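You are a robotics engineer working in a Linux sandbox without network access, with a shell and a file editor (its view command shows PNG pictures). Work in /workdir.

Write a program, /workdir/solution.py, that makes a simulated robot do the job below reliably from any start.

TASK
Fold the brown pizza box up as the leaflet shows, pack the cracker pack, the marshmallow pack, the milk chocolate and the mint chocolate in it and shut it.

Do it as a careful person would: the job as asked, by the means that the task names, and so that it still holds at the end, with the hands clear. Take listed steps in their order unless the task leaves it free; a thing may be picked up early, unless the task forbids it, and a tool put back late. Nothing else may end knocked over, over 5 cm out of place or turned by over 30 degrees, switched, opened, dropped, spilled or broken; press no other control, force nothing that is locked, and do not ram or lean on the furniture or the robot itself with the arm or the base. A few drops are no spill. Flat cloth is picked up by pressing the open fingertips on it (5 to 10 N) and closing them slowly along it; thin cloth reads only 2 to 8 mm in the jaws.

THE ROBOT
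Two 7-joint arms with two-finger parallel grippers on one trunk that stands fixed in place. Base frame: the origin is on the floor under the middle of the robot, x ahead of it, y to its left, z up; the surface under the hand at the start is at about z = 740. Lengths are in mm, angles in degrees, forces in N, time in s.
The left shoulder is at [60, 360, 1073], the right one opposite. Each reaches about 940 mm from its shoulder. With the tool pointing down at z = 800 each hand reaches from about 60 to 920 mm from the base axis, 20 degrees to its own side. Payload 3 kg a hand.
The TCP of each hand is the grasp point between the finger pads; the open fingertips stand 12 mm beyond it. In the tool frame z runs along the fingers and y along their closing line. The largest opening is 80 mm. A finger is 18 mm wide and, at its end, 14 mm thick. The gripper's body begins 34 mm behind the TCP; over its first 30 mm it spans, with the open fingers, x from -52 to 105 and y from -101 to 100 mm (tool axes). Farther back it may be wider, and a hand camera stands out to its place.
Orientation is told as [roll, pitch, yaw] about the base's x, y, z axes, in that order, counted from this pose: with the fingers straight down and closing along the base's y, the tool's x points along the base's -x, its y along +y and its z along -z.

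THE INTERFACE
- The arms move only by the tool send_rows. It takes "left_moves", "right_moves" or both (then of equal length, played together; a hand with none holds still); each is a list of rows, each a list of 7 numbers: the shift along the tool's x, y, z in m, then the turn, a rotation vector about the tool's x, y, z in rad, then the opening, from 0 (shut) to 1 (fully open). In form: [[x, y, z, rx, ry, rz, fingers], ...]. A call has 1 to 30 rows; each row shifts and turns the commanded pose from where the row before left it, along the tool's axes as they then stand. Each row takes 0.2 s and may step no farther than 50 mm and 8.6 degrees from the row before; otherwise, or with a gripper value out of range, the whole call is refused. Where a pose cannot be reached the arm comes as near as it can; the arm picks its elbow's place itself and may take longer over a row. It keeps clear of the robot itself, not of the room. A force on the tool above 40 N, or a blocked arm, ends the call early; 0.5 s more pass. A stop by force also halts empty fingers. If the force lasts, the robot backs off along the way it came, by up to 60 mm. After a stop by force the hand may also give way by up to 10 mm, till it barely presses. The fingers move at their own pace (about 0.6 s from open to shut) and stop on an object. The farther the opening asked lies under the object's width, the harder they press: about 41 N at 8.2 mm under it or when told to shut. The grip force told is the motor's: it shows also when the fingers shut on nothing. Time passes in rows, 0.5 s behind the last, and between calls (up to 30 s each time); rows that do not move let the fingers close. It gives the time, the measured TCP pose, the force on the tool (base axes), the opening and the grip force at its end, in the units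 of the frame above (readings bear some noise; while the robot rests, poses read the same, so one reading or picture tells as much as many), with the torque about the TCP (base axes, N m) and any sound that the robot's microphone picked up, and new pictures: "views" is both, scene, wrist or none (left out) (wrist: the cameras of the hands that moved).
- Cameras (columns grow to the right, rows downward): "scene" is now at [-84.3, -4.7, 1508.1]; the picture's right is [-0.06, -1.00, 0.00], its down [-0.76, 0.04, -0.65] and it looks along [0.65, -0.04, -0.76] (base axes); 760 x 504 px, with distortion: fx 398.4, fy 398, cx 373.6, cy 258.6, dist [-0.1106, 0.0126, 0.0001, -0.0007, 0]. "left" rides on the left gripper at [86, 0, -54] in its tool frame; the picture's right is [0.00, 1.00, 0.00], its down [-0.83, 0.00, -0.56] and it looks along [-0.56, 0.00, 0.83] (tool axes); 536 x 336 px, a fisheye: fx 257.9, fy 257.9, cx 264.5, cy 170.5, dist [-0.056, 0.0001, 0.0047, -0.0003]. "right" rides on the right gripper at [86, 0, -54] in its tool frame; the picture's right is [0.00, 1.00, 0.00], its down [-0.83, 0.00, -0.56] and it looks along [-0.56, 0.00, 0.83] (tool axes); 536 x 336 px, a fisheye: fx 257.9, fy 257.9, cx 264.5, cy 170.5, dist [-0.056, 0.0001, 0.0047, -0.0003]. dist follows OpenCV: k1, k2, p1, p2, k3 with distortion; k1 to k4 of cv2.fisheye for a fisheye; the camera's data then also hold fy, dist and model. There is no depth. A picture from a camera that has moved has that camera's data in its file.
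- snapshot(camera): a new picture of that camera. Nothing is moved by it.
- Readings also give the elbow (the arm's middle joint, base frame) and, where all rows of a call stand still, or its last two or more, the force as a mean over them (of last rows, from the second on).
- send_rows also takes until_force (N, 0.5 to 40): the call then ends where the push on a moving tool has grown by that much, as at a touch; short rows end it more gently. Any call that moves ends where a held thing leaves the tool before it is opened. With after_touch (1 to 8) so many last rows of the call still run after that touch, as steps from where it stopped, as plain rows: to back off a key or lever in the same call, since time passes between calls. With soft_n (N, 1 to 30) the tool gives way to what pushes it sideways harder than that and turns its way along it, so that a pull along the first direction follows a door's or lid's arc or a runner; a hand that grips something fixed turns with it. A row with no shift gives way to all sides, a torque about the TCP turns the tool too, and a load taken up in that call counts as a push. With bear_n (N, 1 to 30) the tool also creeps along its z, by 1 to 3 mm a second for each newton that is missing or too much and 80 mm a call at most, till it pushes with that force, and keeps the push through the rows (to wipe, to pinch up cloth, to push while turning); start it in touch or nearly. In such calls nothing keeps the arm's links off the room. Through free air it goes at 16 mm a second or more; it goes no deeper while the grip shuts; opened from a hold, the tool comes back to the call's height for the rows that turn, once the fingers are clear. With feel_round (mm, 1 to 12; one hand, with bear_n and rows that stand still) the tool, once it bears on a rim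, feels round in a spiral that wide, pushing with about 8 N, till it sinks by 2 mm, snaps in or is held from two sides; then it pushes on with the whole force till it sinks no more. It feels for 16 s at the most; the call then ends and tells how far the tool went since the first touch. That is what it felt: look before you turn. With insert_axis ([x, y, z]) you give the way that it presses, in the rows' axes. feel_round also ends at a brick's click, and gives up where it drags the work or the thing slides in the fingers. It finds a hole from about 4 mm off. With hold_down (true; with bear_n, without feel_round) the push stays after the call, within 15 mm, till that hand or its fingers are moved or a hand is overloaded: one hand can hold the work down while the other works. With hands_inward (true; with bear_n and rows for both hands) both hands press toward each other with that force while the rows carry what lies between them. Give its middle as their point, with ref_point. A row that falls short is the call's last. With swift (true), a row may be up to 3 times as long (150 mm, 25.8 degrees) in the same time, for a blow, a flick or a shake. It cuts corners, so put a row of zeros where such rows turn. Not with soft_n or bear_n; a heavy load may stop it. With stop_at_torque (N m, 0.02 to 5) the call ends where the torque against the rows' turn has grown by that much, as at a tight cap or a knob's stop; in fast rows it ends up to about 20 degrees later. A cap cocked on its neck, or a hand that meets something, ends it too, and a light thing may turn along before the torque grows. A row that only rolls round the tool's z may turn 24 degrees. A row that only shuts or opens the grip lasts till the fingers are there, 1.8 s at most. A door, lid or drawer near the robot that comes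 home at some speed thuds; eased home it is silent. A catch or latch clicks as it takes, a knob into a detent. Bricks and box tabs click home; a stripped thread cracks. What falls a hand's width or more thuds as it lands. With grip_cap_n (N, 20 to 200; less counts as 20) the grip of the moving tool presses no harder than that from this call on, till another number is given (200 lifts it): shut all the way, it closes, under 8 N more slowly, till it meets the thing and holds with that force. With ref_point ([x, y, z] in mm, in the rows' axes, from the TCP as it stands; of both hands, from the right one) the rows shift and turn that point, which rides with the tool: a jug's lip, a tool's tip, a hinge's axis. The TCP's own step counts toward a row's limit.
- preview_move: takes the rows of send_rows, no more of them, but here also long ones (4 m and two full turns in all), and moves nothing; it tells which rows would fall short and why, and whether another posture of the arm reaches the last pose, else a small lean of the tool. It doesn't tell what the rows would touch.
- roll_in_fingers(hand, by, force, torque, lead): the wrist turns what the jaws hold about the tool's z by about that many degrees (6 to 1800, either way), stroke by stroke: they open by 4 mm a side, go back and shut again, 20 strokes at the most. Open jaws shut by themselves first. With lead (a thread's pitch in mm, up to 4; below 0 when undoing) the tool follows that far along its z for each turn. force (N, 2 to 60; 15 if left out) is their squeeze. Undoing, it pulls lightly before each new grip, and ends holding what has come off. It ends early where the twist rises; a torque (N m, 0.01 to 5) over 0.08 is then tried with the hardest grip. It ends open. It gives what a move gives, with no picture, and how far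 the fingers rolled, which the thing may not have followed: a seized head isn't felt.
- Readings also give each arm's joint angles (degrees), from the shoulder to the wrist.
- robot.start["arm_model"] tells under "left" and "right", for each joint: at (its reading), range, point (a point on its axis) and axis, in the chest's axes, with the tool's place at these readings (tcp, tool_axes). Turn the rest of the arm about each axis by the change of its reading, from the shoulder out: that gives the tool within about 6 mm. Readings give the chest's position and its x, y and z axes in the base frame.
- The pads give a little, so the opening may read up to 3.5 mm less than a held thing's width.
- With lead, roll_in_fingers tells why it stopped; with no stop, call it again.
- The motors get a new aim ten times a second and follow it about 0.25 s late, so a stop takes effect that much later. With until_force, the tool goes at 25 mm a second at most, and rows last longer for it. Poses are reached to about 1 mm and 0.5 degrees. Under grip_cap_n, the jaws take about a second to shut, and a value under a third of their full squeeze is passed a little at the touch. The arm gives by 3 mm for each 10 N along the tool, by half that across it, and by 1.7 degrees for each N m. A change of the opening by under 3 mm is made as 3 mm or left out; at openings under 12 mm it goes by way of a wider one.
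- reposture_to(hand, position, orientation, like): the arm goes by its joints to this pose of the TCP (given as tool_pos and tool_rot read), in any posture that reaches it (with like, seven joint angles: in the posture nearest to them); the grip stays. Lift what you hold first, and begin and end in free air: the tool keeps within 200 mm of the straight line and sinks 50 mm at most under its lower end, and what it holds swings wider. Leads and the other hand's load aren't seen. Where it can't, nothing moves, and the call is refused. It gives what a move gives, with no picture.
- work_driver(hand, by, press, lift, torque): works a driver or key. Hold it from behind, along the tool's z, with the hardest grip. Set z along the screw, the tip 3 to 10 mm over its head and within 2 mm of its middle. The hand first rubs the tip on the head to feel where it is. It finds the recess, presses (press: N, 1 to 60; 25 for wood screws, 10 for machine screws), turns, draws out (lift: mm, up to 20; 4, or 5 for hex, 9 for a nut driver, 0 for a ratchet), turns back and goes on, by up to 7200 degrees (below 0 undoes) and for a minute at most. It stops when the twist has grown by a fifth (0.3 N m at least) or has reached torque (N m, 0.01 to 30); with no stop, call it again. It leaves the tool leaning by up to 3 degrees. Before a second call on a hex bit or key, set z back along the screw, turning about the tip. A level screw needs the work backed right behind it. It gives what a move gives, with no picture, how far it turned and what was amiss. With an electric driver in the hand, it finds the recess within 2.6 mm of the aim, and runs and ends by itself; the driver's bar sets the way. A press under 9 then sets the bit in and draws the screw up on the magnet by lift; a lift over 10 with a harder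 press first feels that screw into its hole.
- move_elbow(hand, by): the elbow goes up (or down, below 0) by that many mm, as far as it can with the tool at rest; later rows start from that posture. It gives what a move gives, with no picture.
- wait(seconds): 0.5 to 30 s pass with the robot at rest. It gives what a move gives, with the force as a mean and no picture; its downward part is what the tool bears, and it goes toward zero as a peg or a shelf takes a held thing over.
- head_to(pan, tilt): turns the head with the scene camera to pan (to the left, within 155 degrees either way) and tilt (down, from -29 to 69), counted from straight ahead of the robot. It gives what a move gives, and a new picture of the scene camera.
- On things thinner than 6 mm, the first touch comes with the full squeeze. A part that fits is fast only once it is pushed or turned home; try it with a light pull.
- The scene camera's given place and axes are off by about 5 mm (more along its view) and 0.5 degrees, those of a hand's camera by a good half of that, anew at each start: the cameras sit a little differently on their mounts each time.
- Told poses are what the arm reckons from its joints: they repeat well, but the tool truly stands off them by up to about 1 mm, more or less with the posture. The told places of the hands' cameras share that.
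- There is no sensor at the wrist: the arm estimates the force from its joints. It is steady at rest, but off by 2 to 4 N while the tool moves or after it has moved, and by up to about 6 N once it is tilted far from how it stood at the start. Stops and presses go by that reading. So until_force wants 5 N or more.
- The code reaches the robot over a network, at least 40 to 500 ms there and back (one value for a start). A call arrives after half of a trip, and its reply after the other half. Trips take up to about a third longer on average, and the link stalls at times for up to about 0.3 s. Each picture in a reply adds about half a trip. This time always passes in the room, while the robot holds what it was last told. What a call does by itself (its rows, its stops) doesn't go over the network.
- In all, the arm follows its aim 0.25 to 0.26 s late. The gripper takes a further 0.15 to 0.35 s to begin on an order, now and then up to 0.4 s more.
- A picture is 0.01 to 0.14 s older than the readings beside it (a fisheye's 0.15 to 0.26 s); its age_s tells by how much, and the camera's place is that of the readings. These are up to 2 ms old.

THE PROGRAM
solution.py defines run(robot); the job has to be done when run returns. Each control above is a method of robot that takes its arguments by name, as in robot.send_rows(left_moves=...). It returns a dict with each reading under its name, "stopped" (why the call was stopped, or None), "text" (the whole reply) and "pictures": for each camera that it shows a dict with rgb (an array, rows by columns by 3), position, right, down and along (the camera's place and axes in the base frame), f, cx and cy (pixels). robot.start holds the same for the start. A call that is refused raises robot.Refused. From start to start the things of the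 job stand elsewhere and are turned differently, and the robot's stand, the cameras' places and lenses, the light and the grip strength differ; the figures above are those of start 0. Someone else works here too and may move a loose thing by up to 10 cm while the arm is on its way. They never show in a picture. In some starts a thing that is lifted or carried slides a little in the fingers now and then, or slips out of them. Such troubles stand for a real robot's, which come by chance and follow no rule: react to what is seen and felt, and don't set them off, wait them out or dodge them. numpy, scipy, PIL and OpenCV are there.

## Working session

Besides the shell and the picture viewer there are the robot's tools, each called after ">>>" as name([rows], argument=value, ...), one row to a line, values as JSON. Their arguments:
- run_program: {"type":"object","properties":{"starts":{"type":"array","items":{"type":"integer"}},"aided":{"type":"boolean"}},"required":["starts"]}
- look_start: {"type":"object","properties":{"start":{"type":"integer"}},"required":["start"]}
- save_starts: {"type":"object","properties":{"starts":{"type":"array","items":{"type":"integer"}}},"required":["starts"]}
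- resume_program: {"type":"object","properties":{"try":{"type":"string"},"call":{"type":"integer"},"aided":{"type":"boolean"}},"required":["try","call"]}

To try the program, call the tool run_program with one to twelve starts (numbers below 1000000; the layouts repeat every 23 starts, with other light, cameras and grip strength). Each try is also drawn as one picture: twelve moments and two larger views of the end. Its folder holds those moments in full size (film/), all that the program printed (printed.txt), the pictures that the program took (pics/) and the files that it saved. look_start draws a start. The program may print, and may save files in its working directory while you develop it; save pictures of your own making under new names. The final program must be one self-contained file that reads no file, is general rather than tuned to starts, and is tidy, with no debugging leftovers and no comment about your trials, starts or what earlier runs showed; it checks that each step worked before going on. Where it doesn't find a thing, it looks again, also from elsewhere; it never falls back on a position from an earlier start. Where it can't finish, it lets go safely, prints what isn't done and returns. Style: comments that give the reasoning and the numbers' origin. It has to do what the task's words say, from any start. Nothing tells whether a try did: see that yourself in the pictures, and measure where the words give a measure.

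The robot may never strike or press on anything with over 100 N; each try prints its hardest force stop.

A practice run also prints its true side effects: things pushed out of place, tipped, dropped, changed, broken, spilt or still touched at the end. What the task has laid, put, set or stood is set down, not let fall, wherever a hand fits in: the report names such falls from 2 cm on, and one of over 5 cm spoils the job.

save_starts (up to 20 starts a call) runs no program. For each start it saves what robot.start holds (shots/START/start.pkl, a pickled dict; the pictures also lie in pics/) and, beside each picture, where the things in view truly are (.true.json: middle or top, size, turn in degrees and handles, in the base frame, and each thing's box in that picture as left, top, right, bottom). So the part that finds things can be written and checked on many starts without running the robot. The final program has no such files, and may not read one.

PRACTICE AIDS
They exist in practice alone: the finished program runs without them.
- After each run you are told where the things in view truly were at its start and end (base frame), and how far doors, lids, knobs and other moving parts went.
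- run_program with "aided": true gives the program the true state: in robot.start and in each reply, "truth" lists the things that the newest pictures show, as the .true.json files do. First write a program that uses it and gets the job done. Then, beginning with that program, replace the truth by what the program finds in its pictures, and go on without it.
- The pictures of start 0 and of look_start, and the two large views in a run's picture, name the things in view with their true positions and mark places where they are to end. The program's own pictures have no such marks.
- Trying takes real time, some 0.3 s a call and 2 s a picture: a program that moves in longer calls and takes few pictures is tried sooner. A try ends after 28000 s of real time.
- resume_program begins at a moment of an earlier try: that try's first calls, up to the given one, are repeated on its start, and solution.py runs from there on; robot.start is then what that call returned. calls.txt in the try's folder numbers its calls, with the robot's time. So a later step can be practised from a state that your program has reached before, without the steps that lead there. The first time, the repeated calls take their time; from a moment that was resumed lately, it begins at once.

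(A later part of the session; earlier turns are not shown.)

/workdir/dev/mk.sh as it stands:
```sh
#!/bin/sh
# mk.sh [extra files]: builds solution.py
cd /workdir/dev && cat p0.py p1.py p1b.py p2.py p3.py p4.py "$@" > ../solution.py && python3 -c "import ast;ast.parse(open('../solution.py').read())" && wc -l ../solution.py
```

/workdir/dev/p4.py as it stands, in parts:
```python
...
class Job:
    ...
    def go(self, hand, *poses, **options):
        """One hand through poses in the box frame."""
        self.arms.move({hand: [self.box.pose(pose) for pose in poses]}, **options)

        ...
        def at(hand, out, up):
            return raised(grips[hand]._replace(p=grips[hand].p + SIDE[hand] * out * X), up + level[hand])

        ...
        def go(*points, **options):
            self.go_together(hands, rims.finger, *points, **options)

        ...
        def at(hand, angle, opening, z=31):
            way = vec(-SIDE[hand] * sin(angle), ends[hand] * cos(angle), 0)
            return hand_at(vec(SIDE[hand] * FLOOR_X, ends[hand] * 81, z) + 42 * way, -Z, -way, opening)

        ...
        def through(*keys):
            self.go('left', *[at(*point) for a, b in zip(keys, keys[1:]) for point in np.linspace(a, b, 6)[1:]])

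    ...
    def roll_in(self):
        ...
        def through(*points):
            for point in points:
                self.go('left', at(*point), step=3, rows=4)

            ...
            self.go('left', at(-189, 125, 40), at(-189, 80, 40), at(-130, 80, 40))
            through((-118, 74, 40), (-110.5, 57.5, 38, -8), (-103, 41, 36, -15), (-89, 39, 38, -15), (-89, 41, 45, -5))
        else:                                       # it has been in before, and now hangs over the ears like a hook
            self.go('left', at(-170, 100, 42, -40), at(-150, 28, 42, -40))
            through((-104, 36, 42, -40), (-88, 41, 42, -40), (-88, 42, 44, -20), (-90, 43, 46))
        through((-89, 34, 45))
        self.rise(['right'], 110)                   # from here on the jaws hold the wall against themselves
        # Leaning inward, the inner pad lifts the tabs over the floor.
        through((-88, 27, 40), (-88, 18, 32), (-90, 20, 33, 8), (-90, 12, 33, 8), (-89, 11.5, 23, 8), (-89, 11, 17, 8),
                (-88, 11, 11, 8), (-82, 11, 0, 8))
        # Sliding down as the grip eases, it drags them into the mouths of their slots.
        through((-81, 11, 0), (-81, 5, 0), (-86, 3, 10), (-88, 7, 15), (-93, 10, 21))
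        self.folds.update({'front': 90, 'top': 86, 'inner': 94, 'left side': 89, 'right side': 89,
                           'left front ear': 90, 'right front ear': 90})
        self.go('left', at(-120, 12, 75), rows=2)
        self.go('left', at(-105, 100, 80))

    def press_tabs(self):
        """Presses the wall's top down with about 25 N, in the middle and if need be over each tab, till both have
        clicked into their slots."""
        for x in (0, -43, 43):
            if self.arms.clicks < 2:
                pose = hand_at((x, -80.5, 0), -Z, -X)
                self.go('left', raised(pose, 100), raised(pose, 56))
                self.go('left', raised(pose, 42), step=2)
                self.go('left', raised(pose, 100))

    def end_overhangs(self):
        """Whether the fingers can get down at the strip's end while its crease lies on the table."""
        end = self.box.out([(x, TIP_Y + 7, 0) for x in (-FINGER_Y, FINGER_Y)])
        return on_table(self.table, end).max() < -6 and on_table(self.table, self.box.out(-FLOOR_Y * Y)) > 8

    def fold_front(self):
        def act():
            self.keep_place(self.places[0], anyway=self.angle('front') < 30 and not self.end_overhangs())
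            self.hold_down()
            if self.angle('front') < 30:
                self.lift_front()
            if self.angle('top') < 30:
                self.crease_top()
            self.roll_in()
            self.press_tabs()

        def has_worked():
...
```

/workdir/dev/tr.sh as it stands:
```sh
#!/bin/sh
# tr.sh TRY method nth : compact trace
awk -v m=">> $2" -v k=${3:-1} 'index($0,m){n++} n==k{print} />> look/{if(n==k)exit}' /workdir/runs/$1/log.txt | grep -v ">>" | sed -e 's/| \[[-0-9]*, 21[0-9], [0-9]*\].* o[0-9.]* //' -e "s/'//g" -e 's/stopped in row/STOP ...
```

```bash
cd /workdir && cat dev/p0.py dev/p2.py
```

```text
"""Folds a flat pizza box blank, packs four packs into it and shuts it.

Lengths are in mm, angles in degrees, forces in N.  The "box frame" has its origin on the table under
the middle of the box's floor, x to the box's right, y toward the lid and z up.
"""
import functools
import itertools
import math
import re
from collections import namedtuple

import cv2
import numpy as np
from scipy.optimize import least_squares
from scipy.spatial import ConvexHull
from scipy.spatial.transform import Rotation

X, Y, Z = np.eye(3)
HANDS = ('left', 'right')
SIDE = {'left': -1, 'right': 1}     # sign of the box's x on which each hand works
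TABLE_Z = 740
Pose = namedtuple('Pose', 'p R opening')        # of a hand: its TCP, its axes and its jaws


class Trouble(Exception):
    """A step did not come out as it should."""


def vec(*values):
    return np.array(values, float)


def unit(v):
    return v / np.linalg.norm(v, axis=-1, keepdims=True)


def sin(deg):
    return np.sin(np.radians(deg))


def cos(deg):
    return np.cos(np.radians(deg))


def turn(axis, deg):
    return Rotation.from_rotvec(axis * math.radians(deg)).as_matrix()


def wrap(deg, period=360):
    return (deg + period / 2) % period - period / 2


class Frame:
    """An upright frame on the table: its origin and the direction of its x axis."""

    def __init__(self, x, y, z, yaw):
        self.origin, self.yaw, self.axes = vec(x, y, z), yaw, turn(Z, yaw)

    def out(self, points):
        return self.origin + np.asarray(points, float) @ self.axes.T

    def into(self, points):
        return (np.asarray(points, float) - self.origin) @ self.axes

    def pose(self, pose):
        return Pose(self.out(pose.p), self.axes @ pose.R, pose.opening)

    def moved(self, dx, dy, dyaw):
        return Frame(*self.out((dx, dy, 0)), self.yaw + dyaw)

    def toward(self, other, share):
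        return Frame(*self.origin + share * (other.origin - self.origin), self.yaw + share * wrap(other.yaw - self.yaw))



# ---------------------------------------------------------------------------------------------------
# The arms
# ---------------------------------------------------------------------------------------------------
TIP = 12                            # the fingertips stand this far beyond the TCP
FINGER_X, FINGER_Y = 9, 14          # half a finger's width, and its thickness at the tip
DOWN = np.diag([-1.0, 1.0, -1.0])   # the tool's axes at the orientation [0, 0, 0]
SHOULDER = {hand: vec(60, -360 * k, 1073) for hand, k in SIDE.items()}
# From the arm model: upper arm and forearm span 719 mm, the wrist's middle lies 210 mm behind the TCP and
# 88 mm beside the tool's axis, and joint 7 turns from -209 to 119.
STRETCH = 705


class Slip(Trouble):
    """What the jaws held has left them."""


def hand_at(tip, along, camera, opening=0):
    """The pose with the middle of the fingertips at tip, the fingers along a direction and the camera to a side."""
    z = unit(along)
    x = unit(camera - z * (z @ camera))
    return Pose(np.asarray(tip, float) - TIP * z, np.array([x, np.cross(z, x), z]).T, opening)


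def corner_at(point, outward, lean=0, camera=1):
    """Shut fingers whose lower edge is at the point, ready to push against outward.  The hand leans outward by
    lean; its camera is on the outer side (1) or the inner one (-1)."""
    across = outward * cos(lean) - Z * sin(lean)
    return hand_at(point + FINGER_X * across, -Z * cos(lean) - outward * sin(lean), camera * across)


def raised(pose, up):
    return pose._replace(p=pose.p + up * Z)


def drawn_back(pose, distance):
    return pose._replace(p=pose.p - distance * pose.R[:, 2])


def reach_of(hand, pose):
    """How far the arm has to span for the pose (p may be many points), and about where its joint 7 then stands."""
    x, y, z = np.moveaxis((SHOULDER[hand] - pose.p) @ pose.R, -1, 0)
    twist = wrap(45 - SIDE[hand] * np.degrees(np.arctan2(y, x)), 360) - 45
    beyond, radius = twist - np.clip(twist, -203, 113), np.hypot(x, y)
    return np.sqrt((z + 210) ** 2 + radius ** 2 + 88 ** 2 - 2 * 88 * radius * cos(beyond)), twist


class Arms:
    """Moves the hands through poses in the base frame.  Keeps the commanded poses, from which rows count."""

    def __init__(self, robot):
        self.robot, self.reply, self.clicks = robot, robot.start, 0
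        self.carrying = None            # the hand that holds a pack
        self.aim = {hand: self.measured(hand) for hand in HANDS}

    def measured(self, hand):
        R = Rotation.from_euler('xyz', self.reply[hand + '_tool_rot'], degrees=True).as_matrix() @ DOWN
        return Pose(vec(*self.reply[hand + '_tool_pos']), R, self.opening(hand))

    def opening(self, hand):
        return self.reply[hand + '_opening']

    def force(self, hand):
        return vec(*self.reply[hand + '_contact_force'])

    def note(self, reply):
        self.reply = reply
        self.clicks += reply['text'].count('click')

    def wait(self, seconds):
        self.note(self.robot.wait(seconds=seconds))

    def take_measured(self, hand):
        """After a stop, rows count from where the arm stands, less what it gives under its load (by the data sheet)."""
        p, R, _ = self.measured(hand)
        load = self.force(hand) @ R * (np.linalg.norm(self.force(hand)) > 5)
        self.aim[hand] = Pose(p - R @ (load * (0.15, 0.15, 0.3)), R, self.aim[hand].opening)

    def reposture(self, hand, pose, elbow_out=True):
        """Goes to a pose in free air, in a set posture: rows alone let the posture drift.  With the elbows out
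        and low, both hands can work close together.  Says whether the robot could do it."""
        span, twist = reach_of(hand, pose)
        x, y, _ = pose.p - SHOULDER[hand]
        bearing, elbow = SIDE[hand] * math.degrees(math.atan2(y, x)), min(250 - span / 4, 150)
        like = ([bearing - 80, 35, 88, elbow, -42, 55, twist + 30] if elbow_out else
                [bearing, span / 4 - 112, 0, elbow, 0, 50, twist])
        rpy = Rotation.from_matrix(pose.R @ DOWN).as_euler('xyz', degrees=True)
        try:
            self.note(self.robot.reposture_to(hand=hand, position=pose.p.tolist(), orientation=rpy.tolist(),
                                              like=[float(angle) for angle in like]))
        except self.robot.Refused:
            return False
        self.take_measured(hand)
        return not self.reply['stopped']

    def track(self, paths, step=40, rows=1):
        """Cuts straight moves through the poses into rows of at most step mm and 8 degrees, alike for both hands."""
        tracks, last = {hand: [] for hand in paths}, self.aim
        for poses in zip(*paths.values()):
            goals = dict(zip(paths, poses))
            shifts = {h: goal.p - last[h].p for h, goal in goals.items()}
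            turns = {h: Rotation.from_matrix(last[h].R.T @ goal.R) for h, goal in goals.items()}
            n = math.ceil(max(rows, *(np.linalg.norm(s) / step for s in shifts.values()),
                              *(math.degrees(t.magnitude()) / 8 for t in turns.values())) - 1e-6)
            for h, goal in goals.items():
                tracks[h] += [Pose(last[h].p + shifts[h] * k / n,
                                   last[h].R @ Rotation.from_rotvec(turns[h].as_rotvec() * k / n).as_matrix(),
                                   goal.opening) for k in range(1, n + 1)]
            last = goals
        return tracks

    def send(self, tracks, **options):
        """One call.  Gives the number of the row in which it was stopped, or 0."""
        for hand, track in tracks.items():
            options[hand + '_moves'] = [
                [*(a.R.T @ (b.p - a.p) / 1000).tolist(), *Rotation.from_matrix(a.R.T @ b.R).as_rotvec().tolist(),
                 float(np.clip(b.opening / 80, 0, 1))] for a, b in zip([self.aim[hand]] + track, track)]
        self.note(self.robot.send_rows(**options))
        self.aim.update({hand: track[-1] for hand, track in tracks.items()})
        stopped = self.reply['stopped']
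        for hand in HANDS:
            if stopped or hand + ' hand out of reach' in self.reply['text']:
                self.take_measured(hand)
        # No pack is under 30 mm wide.  Card that snaps over between the jaws is told as a loss too, but is none.
        if self.carrying and ('held thing' in (stopped or '') or self.opening(self.carrying) < 10):
            self.carrying = None
            raise Slip('the pack slipped out')
        row = re.search(r'row (\d+)', stopped or '')
        return int(row[1]) if row else int(bool(stopped))

    def move(self, paths, step=40, rows=1, **options):
        """Moves the hands through their lists of poses.  A brief peak of force stops the robot and makes both
        hands give way; they then rejoin their paths a little before that row.  A third stop is a real obstacle."""
        tracks, stops = self.track(paths, step, rows), 0
        goals = {hand: track[-1] for hand, track in tracks.items()}
        while any(tracks.values()):
            before = dict(self.aim)
            row = self.send({hand: track[:30] for hand, track in tracks.items()}, **options)
            if row:
                stops += 0.5 if 'held thing' in self.reply['stopped'] else 1
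                if stops >= 3:
                    raise Trouble(self.reply['stopped'])
                length = len(max(tracks.values(), key=len))
                tracks = {h: ([before[h]] + tracks.get(h, [before[h]] * length))[max(row - 3, 0):] for h in HANDS}
                rejoin = self.track({hand: track[:1] for hand, track in tracks.items()}, step=6)
                tracks = {hand: rejoin[hand] + track[1:] for hand, track in tracks.items()}
            else:
                rest = {hand: track[30:] for hand, track in tracks.items()}
                tracks = self.track(rest, 45)
        if any(np.linalg.norm(self.aim[hand].p - goal.p) > 1 for hand, goal in goals.items()):
            self.send({hand: track[:30] for hand, track in self.track({h: [g] for h, g in goals.items()}, step).items()})
            if any(np.linalg.norm(self.aim[hand].p - goal.p) > 8 for hand, goal in goals.items()):
                raise Trouble('a pose is out of reach')

    def lower(self, hand, pose, force):
        """Goes to the pose unless it meets this force on the way.  Says whether it got there."""
        return not self.send(self.track({hand: [pose]}, step=5), until_force=force)
```

```bash
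cd /workdir && for s in 40 30 13; do echo "== $s"; dev/tr.sh 053_start$s roll_in 1 | sed -n '9,25p'; done; echo "== 20 second"; dev/tr.sh 053_start20 roll_in 2 | head -24
```

```text
== 40
176 t375 R3 | [1,-66,50] F[0,-3,10] o44.6   {rs:91,ls:92,rfe:99,fw:91,wt:84,iw:30,lfe:100} ([0,3,1],0)
178 t377 L4 | [0,-68,40] F[0,2,5] o39.7   {rs:90,ls:90,rfe:91,fw:90,wt:97,iw:31,lfe:92} ([0,1,1],0)
180 t379 L4 | [0,-71,32] F[-1,2,5] o31.9   {rs:90,ls:90,rfe:90,fw:90,wt:98,iw:47,lfe:91} ([0,1,1],0)
182 t381 L4 | [-1,-72,30] F[-1,2,2] o32.2   {rs:90,ls:90,rfe:90,fw:90,wt:98,iw:50,lfe:90} ([0,-2,1],0)
184 t383 L4 | [0,-72,23] F[-1,-2,6] o32.3   {rs:90,ls:90,rfe:90,fw:90,wt:98,iw:55,lfe:90} ([0,-3,1],0)
186 t385 L4 | [0,-75,23] F[0,2,2] o26.0   {rs:89,ls:89,rfe:90,fw:90,wt:88,iw:72,lfe:90} ([-1,-2,1],0)
188 t387 L4 | [0,-77,24] F[-2,3,4] o19.4   {rs:89,ls:89,rfe:90,fw:90,wt:74,iw:94,lfe:90} ([-1,-1,1],0)
190 t390 L4 | [0,-80,24] F[-1,2,2] o10.1 STOP 3 (left held thing left the tool; the comman  {rs:88,ls:88,rfe:90,fw:90,wt:71,iw:109,lfe:90} ([0,1,2],0)
192 t392 L5R5 | [0,-80,22] F[-1,1,1] o10.3 STOP 5 (left held thing left the tool; the comm  {rs:89,ls:89,rfe:90,fw:90,wt:76,iw:104,lfe:90} ([0,0,3],1)
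194 t394 L4R4 | [0,-80,23] F[-1,2,1] o9.8   {rs:89,ls:89,rfe:90,fw:90,wt:76,iw:105,lfe:90} ([0,0,4],1)
196 t396 L4 | [0,-80,23] F[-1,2,1] o9.8   {rs:89,ls:89,rfe:90,fw:90,wt:76,iw:104,lfe:90} ([0,0,3],1)
198 t398 L4 | [0,-81,23] F[0,1,0] o9.0   {rs:88,ls:88,rfe:90,fw:90,wt:72,iw:108,lfe:90} ([0,0,5],0)
200 t400 L4 | [0,-81,20] F[-2,-1,7] o9.0   {rs:88,ls:88,rfe:90,fw:90,wt:72,iw:108,lfe:90} ([0,0,2],0)
202 t403 L4 | [1,-81,18] F[-2,-1,7] o10.4  heard:click,click  {rs:89,ls:89,rfe:90,fw:90,wt:81,iw:98,lfe:90} ([1,0,2],0)
204 t405 L4 | [0,-81,19] F[0,0,0] o15.4   {rs:89,ls:89,rfe:90,fw:90,wt:81,iw:98,lfe:90} ([0,0,2],0)
206 t408 L4 | [0,-83,21] F[1,1,-1] o21.4   {rs:89,ls:89,rfe:90,fw:90,wt:81,iw:98,lfe:90} ([0,0,2],0)
208 t410 L2 | [0,-83,24] F[0,0,-2] o75.4   {rs:89,ls:89,rfe:90,fw:90,wt:81,iw:98,lfe:90} ([0,0,2],0)
== 30
189 t364 R3 | [0,-68,49] F[0,0,6] o44.9   {rs:91,ls:92,fw:91,rfe:99,lfe:100,wt:86,iw:28} ([1,3,1],0)
191 t365 L4 | [-1,-69,40] F[-2,0,3] o39.8   {rs:90,ls:90,fw:90,rfe:92,lfe:92,wt:97,iw:31} ([0,1,1],0)
193 t367 L4 | [-1,-73,31] F[-1,2,3] o32.2   {rs:90,ls:90,fw:90,rfe:90,lfe:91,wt:98,iw:45} ([0,-3,1],0)
195 t369 L4 | [-1,-73,30] F[-1,-1,2] o32.4   {rs:90,ls:90,fw:90,rfe:90,lfe:90,wt:98,iw:50} ([0,-3,1],0)
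197 t371 L4 | [-1,-74,22] F[-1,0,3] o32.4   {rs:90,ls:90,fw:90,rfe:90,lfe:90,wt:98,iw:56} ([0,-4,1],0)
199 t373 L4 | [-1,-77,23] F[0,1,0] o25.0   {rs:89,ls:89,fw:90,rfe:90,lfe:90,wt:85,iw:77} ([0,-3,2],0)
201 t375 L4 | [-1,-80,22] F[0,0,1] o10.6 STOP 4 (left held thing left the tool; the comman  {rs:89,ls:89,fw:90,rfe:90,lfe:90,wt:78,iw:103} ([0,1,3],1)
203 t377 L4R4 | [0,-79,22] F[-2,2,-1] o17.3   {rs:89,ls:89,fw:90,rfe:90,lfe:90,wt:78,iw:100} ([0,2,1],0)
205 t378 L4 | [0,-80,23] F[-1,1,1] o10.8 STOP 4 (left held thing left the tool; the comman  {rs:89,ls:89,fw:90,rfe:90,lfe:90,wt:80,iw:100} ([0,0,1],0)
207 t380 L4R4 | [0,-81,22] F[0,1,-2] o11.8  heard:click,click  {rs:89,ls:89,fw:90,rfe:90,lfe:90,wt:81,iw:100} ([0,0,2],0)
209 t382 L4 | [0,-80,24] F[-2,0,3] o10.1   {rs:89,ls:89,fw:90,rfe:90,lfe:90,wt:80,iw:100} ([0,0,3],1)
211 t384 L4 | [0,-82,22] F[0,-1,0] o9.1   {rs:89,ls:89,fw:90,rfe:90,lfe:90,wt:79,iw:101} ([1,0,3],0)
213 t386 L4 | [0,-81,22] F[-3,-3,14] o9.1   {rs:89,ls:89,fw:90,rfe:90,lfe:90,wt:79,iw:101} ([1,0,2],0)
215 t388 L4 | [0,-81,17] F[-2,-1,6] o9.1   {rs:89,ls:89,fw:90,rfe:90,lfe:90,wt:84,iw:96} ([1,1,1],0)
217 t389 L4 | [0,-81,19] F[-2,-1,0] o15.1   {rs:89,ls:89,fw:89,rfe:90,lfe:90,wt:84,iw:95} ([1,1,2],0)
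219 t391 L4 | [0,-83,22] F[-1,0,-1] o21.1   {rs:89,ls:89,fw:89,rfe:90,lfe:90,wt:84,iw:95} ([1,1,2],0)
221 t393 L2 | [0,-83,24] F[-3,1,-1] o75.4   {rs:89,ls:89,fw:89,rfe:90,lfe:90,wt:84,iw:95} ([1,1,2],0)
== 13
161 t324 R3 | [1,-67,51] F[1,-1,9] o44.9   {rs:92,ls:92,rfe:100,wt:86,iw:26,fw:91,lfe:100} ([-1,3,1],0)
163 t325 L4 | [1,-69,41] F[0,1,1] o40.0   {rs:90,ls:90,rfe:92,wt:96,iw:31,fw:90,lfe:92} ([-1,0,1],0)
165 t327 L4 | [1,-72,32] F[1,2,3] o32.1   {rs:90,ls:90,rfe:90,wt:98,iw:45,fw:90,lfe:91} ([-1,-3,1],0)
167 t329 L4 | [1,-73,32] F[0,2,-1] o32.6   {rs:90,ls:90,rfe:90,wt:98,iw:50,fw:90,lfe:90} ([-1,-3,1],0)
169 t331 L4 | [1,-73,24] F[-2,1,2] o32.6   {rs:90,ls:90,rfe:90,wt:98,iw:54,fw:90,lfe:90} ([-1,-4,1],0)
171 t332 L4 | [1,-76,24] F[0,3,1] o26.2   {rs:89,ls:89,rfe:90,wt:92,iw:68,fw:90,lfe:90} ([-1,-3,1],0)
173 t335 L4 | [1,-79,25] F[-1,3,4] o20.2   {rs:89,ls:89,rfe:90,wt:76,iw:91,fw:90,lfe:90} ([-1,-3,1],0)
175 t337 L4 | [1,-80,24] F[0,4,5] o12.6   {rs:88,ls:88,rfe:90,wt:70,iw:109,fw:90,lfe:90} ([-1,0,1],0)
177 t339 L4 | [1,-81,25] F[1,1,1] o10.5   {rs:88,ls:88,rfe:90,wt:73,iw:108,fw:90,lfe:90} ([-1,-1,2],0)
179 t341 L4 | [1,-82,25] F[0,2,-2] o9.2   {rs:88,ls:88,rfe:90,wt:72,iw:108,fw:90,lfe:90} ([-1,-1,2],0)
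181 t342 L4 | [2,-81,24] F[-3,0,14] o9.2   {rs:88,ls:88,rfe:90,wt:72,iw:108,fw:90,lfe:90} ([-1,-1,2],0)
183 t346 L4 | [1,-82,18] F[-2,0,4] o10.5  heard:click,click  {rs:89,ls:89,rfe:90,wt:81,iw:98,fw:90,lfe:90} ([0,-1,2],0)
185 t347 L4 | [1,-82,20] F[-1,0,-2] o14.6   {rs:89,ls:89,rfe:90,wt:81,iw:98,fw:90,lfe:90} ([0,-1,2],0)
187 t350 L4 | [1,-84,23] F[0,2,-2] o20.6   {rs:89,ls:89,rfe:90,wt:81,iw:98,fw:90,lfe:90} ([0,-1,2],0)
189 t352 L2 | [1,-84,24] F[1,1,-2] o75.5   {rs:89,ls:89,rfe:90,wt:81,iw:98,fw:90,lfe:90} ([0,-1,2],0)
191 t353 L3 | [1,-66,112] F[-1,1,-2] o80.1   {rs:89,ls:89,rfe:90,wt:81,iw:98,fw:90,lfe:90} ([0,-1,2],0)
== 20 second

230 t390 L9 | [0,-141,49] F[2,1,-1] o41.8   {wt:47,iw:64,lfe:88,fw:51,rfe:84} ([0,2,2],0)
232 t393 L16 | [0,-95,57] F[0,-1,-1] o41.9   {wt:48,iw:64,lfe:88,fw:59,rfe:85} ([0,2,2],0)
234 t395 L6 | [0,-80,62] F[-1,-4,-1] o42.1   {wt:47,iw:58,lfe:98,fw:83,rfe:88} ([0,2,3],1)
236 t397 L4 | [0,-71,59] F[1,-2,-1] o45.4   {wt:47,iw:58,lfe:88,fw:81,rfe:88} ([0,2,3],1)
238 t398 L4 | [1,-66,54] F[0,0,2] o45.4  LIMl3=164  {wt:49,iw:67,lfe:89,fw:84,rfe:89} ([-1,2,1],0)
240 t400 L4 | [0,-66,45] F[0,-1,0] o45.1  LIMl3=159  {rs:86,wt:52,iw:74,lfe:89,fw:85,rfe:89} ([-1,2,1],0)
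242 t401 R3 | [0,-65,45] F[0,-1,0] o45.2  LIMl3=159  {rs:86,ls:86,wt:53,iw:73,lfe:89,fw:85,rfe:89} ([-1,2,1],0)
244 t402 L4 | [0,-67,38] F[0,0,0] o40.3   {rs:86,ls:86,wt:59,iw:77,lfe:89,fw:87,rfe:89} ([0,3,1],0)
246 t405 L4 | [0,-71,28] F[-1,1,0] o32.8   {rs:87,ls:87,wt:66,iw:84,lfe:89,fw:88,rfe:89} ([-1,1,1],0)
248 t406 L4 | [0,-71,28] F[-1,-1,1] o33.0   {rs:87,ls:87,wt:67,iw:86,lfe:89,fw:88,rfe:89} ([0,1,1],0)
250 t408 L4 | [1,-71,20] F[-1,-1,0] o33.0   {rs:87,ls:87,wt:68,iw:84,lfe:89,fw:88,rfe:89} ([0,0,1],0)
252 t409 L4 | [0,-75,20] F[-1,-1,0] o24.0   {rs:88,ls:88,wt:66,iw:98,lfe:90,fw:89,rfe:90} ([0,0,2],0)
254 t410 L4 | [0,-76,20] F[0,-1,0] o15.5 STOP 2 (left held thing left the tool; the comman  {rs:88,ls:88,wt:70,iw:105,lfe:90,fw:90,rfe:90} ([0,3,2],1)
256 t412 L5R5 | [0,-79,22] F[1,0,0] o15.7   {rs:88,ls:88,wt:70,iw:104,lfe:90,fw:90,rfe:90} ([0,0,2],1)
258 t414 L4 | [0,-81,22] F[0,0,0] o11.2   {rs:88,ls:88,wt:71,iw:109,lfe:90,fw:90,rfe:90} ([0,0,2],1)
260 t416 L4 | [1,-80,23] F[0,1,2] o10.2   {rs:88,ls:88,wt:71,iw:109,lfe:90,fw:90,rfe:90} ([0,0,3],1)
262 t417 L4 | [0,-81,23] F[0,0,0] o9.1   {rs:88,ls:88,wt:70,iw:110,lfe:90,fw:90,rfe:90} ([-1,0,3],0)
264 t419 L4 | [0,-81,20] F[-4,-2,13] o9.1   {rs:88,ls:88,wt:70,iw:110,lfe:90,fw:90,rfe:90} ([0,1,2],0)
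266 t421 L4 | [1,-82,18] F[0,-3,9] o14.6   {rs:88,ls:88,wt:72,iw:101,lfe:90,fw:89,rfe:90} ([1,-3,2],0)
268 t423 L4 | [0,-81,19] F[1,1,0] o15.2   {rs:88,ls:88,wt:72,iw:101,lfe:90,fw:89,rfe:90} ([0,-2,1],0)
270 t426 L4 | [0,-83,21] F[0,0,0] o20.9   {rs:88,ls:88,wt:73,iw:93,lfe:90,fw:89,rfe:90} ([0,-7,2],1)
272 t427 L2 | [0,-82,23] F[0,0,-2] o75.2   {rs:86,ls:86,wt:53,iw:62,lfe:85,fw:53,rfe:84} ([0,-9,1],0)
274 t428 L3 | [0,-66,111] F[1,-1,0] o80.0   {rs:86,ls:86,wt:53,iw:62,lfe:85,fw:53,rfe:84} ([0,-3,2],0)
```

```bash
cd /workdir && cp dev/p4.py dev/p4_053.py && python3 - <<'EOF'
import re
s=open('dev/p4.py').read()
old=s[s.index("        through((-88, 27, 40), (-88, 18, 32)"):s.index("        self.folds.update({'front': 90, 'top': 86")]
new='''        through((-88, 27, 40), (-88, 18, 32), (-90, 20, 33, 8), (-90, 12, 33, 8), (-89, 11.5, 23, 8))
        # The three layers are 9 mm thick, and the tabs stand over their slots when the jaws are 1 to 2 mm wider.
        # The hand then slides down till its palm, 46 mm above the tips, presses them home with about 15 N.
        for opening in (10.5, 11.3, 9.8, 12):
            y = -80.5 - opening / 2
            through((-89, 11, 17, 8), (y - 2, 11, opening, 8), (y, 11, opening))
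            self.go('left', at(y, 0, opening), step=1.5)
            through((y, 11, opening))
            if self.arms.clicks >= 2:
                break
'''
s=s.replace(old,new)
old=s[s.index("    def press_tabs(self):"):s.index("    def end_overhangs(self):")]
s=s.replace(old,'')
s=s.replace("            self.press_tabs()\n","")
open('dev/p4.py','w').write(s)
EOF
cat dev/x2.py dev/x3.py; grep -n press_tabs dev/*.py | grep -v "_0"; dev/mk.sh hook.py x2.py x3.py; python3 -c "import ast;ast.parse(open('solution.py').read())"; cat dev/hook.py
```

```text
_TRACE.update(roll_in='left')
def _run(robot):
    job = Job(robot)
    try:
        for st in (job.survey, job.set_out, job.fold_sides, job.fold_ears, job.fold_front): st()
    except Trouble as e: print('TROUBLE', e)
_ins = Job.insist
Job.insist = lambda s, a, h, goes=3: _ins(s, a, h, min(goes, 2) if 'fold_front' in _stack else goes)
dev/dryjob.py:18:        def press_tabs(s): s.arms.clicks=0; Job.press_tabs(s); s.arms.clicks=2
dev/dryjob.py:47:    for m in 'look move_pack carry raise_rims turn_ears hold_down lift_front crease_top roll_in press_tabs clamp drag raise_back lower_lid tuck_flap'.split(): wrapm(m)
dev/res.py:15:        job.press_tabs()
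1799 ../solution.py


# ===== development hooks (not part of the final program) =====
import pickle as _pk, time as _tm
_log = open('log.txt', 'w')
def _w(*a, show=False):
    print(*a, file=_log, flush=True)
    if show: print(*a)
def _r(v, d=0): return np.round(np.array(v, float), d).tolist() if d else np.round(np.array(v, float)).astype(int).tolist()
_NM = {'front wall': 'front', 'wall top': 'top', 'inner wall': 'inner', 'back wall': 'back', 'lid flap': 'flap'}
_RANGE = [[-164.0, 164.0], [-99.0, 99.0], [-164.0, 164.0], [6.0, 174.0], [-164.0, 164.0], [-33.0, 179.0], [-209.0, 119.0]]
class _Spy:
    def __init__(s, robot):
        s.r, s.start, s.Refused, s.n, s.t, s.truth, s.pic = robot, robot.start, robot.Refused, 0, 0, {}, 0
    def __getattr__(s, name):
        def call(**k):
            s.n += 1
            try: r = getattr(s.r, name)(**k)
            except s.Refused as e:
                _w(s.n, name, 'REFUSED', str(e)[:200], show=True); raise
            s.t = r.get('time_s', s.t)
            for t in r.get('truth') or []:
                o = s.truth.get(t['name'])
                if o and t['name'] in (*PACKS, 'brown pizza box') and np.linalg.norm(vec(*t['centre']) - o['centre']) > 8: _w('      MOVED', t['name'], _r(o['centre']), _r(t['centre']), 'since', o['at'], 'tilt', t.get('tilt'))
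                s.truth[t['name']] = dict(t, at=s.n)
            if name == 'snapshot': _w(s.n, 'snapshot', k['camera']); return r
            what = ''.join(h[0].upper() + str(len(k[h + '_moves'])) for h in HANDS if h + '_moves' in k) or name + ' ' + k.get('hand', '')
            notes = [l for l in r['text'].split('\n') if 'heard' in l or 'out of reach' in l]
            j = _job[0]; loc = (lambda p: j.box.into(p)) if j and j.box else (lambda p: p); rot = (lambda f: f @ j.box.axes) if j and j.box else (lambda f: f)
            _w(s.n, f't{s.t:.0f}', what, *[f"| {_r(loc(vec(*r[h + '_tool_pos'])))} F{_r(rot(vec(*r[h + '_contact_force'])))} o{r[h + '_opening']:.1f}" for h in HANDS],
               *([_r(r[k['hand'] + '_joint angles'])] if 'hand' in k else []), (r['stopped'] or '')[:75], *[l[-90:] for l in notes],
               *[f'LIM{h[0]}{i + 1}={q:.0f}' for h in HANDS for i, (q, (lo, hi)) in enumerate(zip(r[h + '_joint angles'], _RANGE)) if min(q - lo, hi - q) < 8])
            if name == 'send_rows' and set(_stack) & set(_TRACE):
                for cam in _TRACE[(set(_stack) & set(_TRACE)).pop()].split():
                    s.n += 1
                    for t in s.r.snapshot(camera=cam).get('truth') or []: s.truth[t['name']] = dict(t, at=s.n)
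                b = s.truth.get('brown pizza box')
                _w('        true', {''.join(w[0] for w in k.split()): v for k, v in _true_state(s)[1].items()}, b and (_r(loc(vec(*b['centre']))), b.get('tilt')))
            if (r['stopped'] and 'until_force' not in k) or any('reach' in l for l in notes): print(s.n, _stack[-1:], (r['stopped'] or '')[:60], *[l[-75:] for l in notes])
            return r
        return call
_job, _stack, _looks, _TRACE = [None], [], [], {}
def _true_state(spy):
    T = {k: t for k, t in spy.truth.items() if t['at'] >= spy.n - 1}
    ang = {k[16:]: round(t['now']) for k, t in T.items() if k.startswith('brown pizza box ') and 'now' in t and abs(t['now']) > 2}
    return T, ang
def _wrap(name):
    f = getattr(Job, name)
    def g(self, *a, **k):
        _job[0] = self; _stack.append(name); spy = self.robot; c0 = _tm.process_time()
        _w('  ' * len(_stack) + '>>', name, *[x for x in a if isinstance(x, (str, dict)) and len(str(x)) < 40])
        try: return f(self, *a, **k)
        except Exception as e:
            _w('   !!', name, repr(e)[:150])
            if not isinstance(e, Trouble) and len(_stack) == 1: import traceback; _w(traceback.format_exc()[-900:], show=True)
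            raise
        finally:
            _stack.pop()
            if name in ('locate', 'survey'):
                T, ang = _true_state(spy); b = T.get('brown pizza box') or spy.truth.get('brown pizza box')
                e = b and self.box and _r([*self.box.into(vec(*b['centre']))[:2], wrap(b['yaw'] - self.box.yaw)], 1)
                _w(spy.n, f't{spy.t:.0f}', _stack[:1], 'box', self.box and _r([*self.box.origin[:2], self.box.yaw]), 'err', e, 'share', sorted(set(_shares))[::-1][:3], 'true', ang, 'est', {k: round(v) for k, v in self.folds.items()})
                _shares.clear()
                _looks.append(dict(n=spy.n, step=list(_stack), box=self.box and (*self.box.origin, self.box.yaw), folds=dict(self.folds), mounts=dict(self.mounts), card=self.card, truth=T,
                                   table=self.table and (*self.table.origin, self.table.yaw), packs={k: (*f.origin, f.yaw) for k, f in self.packs.items()},
                                   pics=[(v.name, v.picture) for v in self.views]))
                _pk.dump(_looks, open('looks.pkl', 'wb'))
            if name == 'measure': _w('      ->', a[0], round(self.angle(a[0])))
            if name in ('see_packs', 'find_packs'):
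                for p, fr in self.packs.items():
                    t = spy.truth.get(p)
                    if t and t['at'] == spy.n: _w('      ', p, _r([*fr.origin[:2], fr.yaw]), 'err', _r([*fr.into(vec(*t['centre']))[:2], wrap(t['yaw'] - fr.yaw, 180)], 1), 'z', t['centre'][2])
            if not _stack: print(name, spy.n, f't{spy.t:.0f}', end='; ')
    setattr(Job, name, g)
for _n, _f in list(vars(Job).items()):
    if callable(_f) and _n not in '__init__ go go_together rise fly view blocks_beside blocks_now blocks_later grasp_for lies_handy spot_for check_pinch work_room stand_aside insist angle supports held_frame end_overhangs'.split(): _wrap(_n)
_shares, _sm, _mf = [], share_met, measure_fold
def share_met(*a):
    v = _sm(*a); _shares.append(round(float(v), 2)); return v
def measure_fold(*a):
    r = _mf(*a); _w('      measured', a[3], r[0], 'q', round(float(r[1]), 2)); return r
_run = run
def run(robot):
    _run(_Spy(robot))
```

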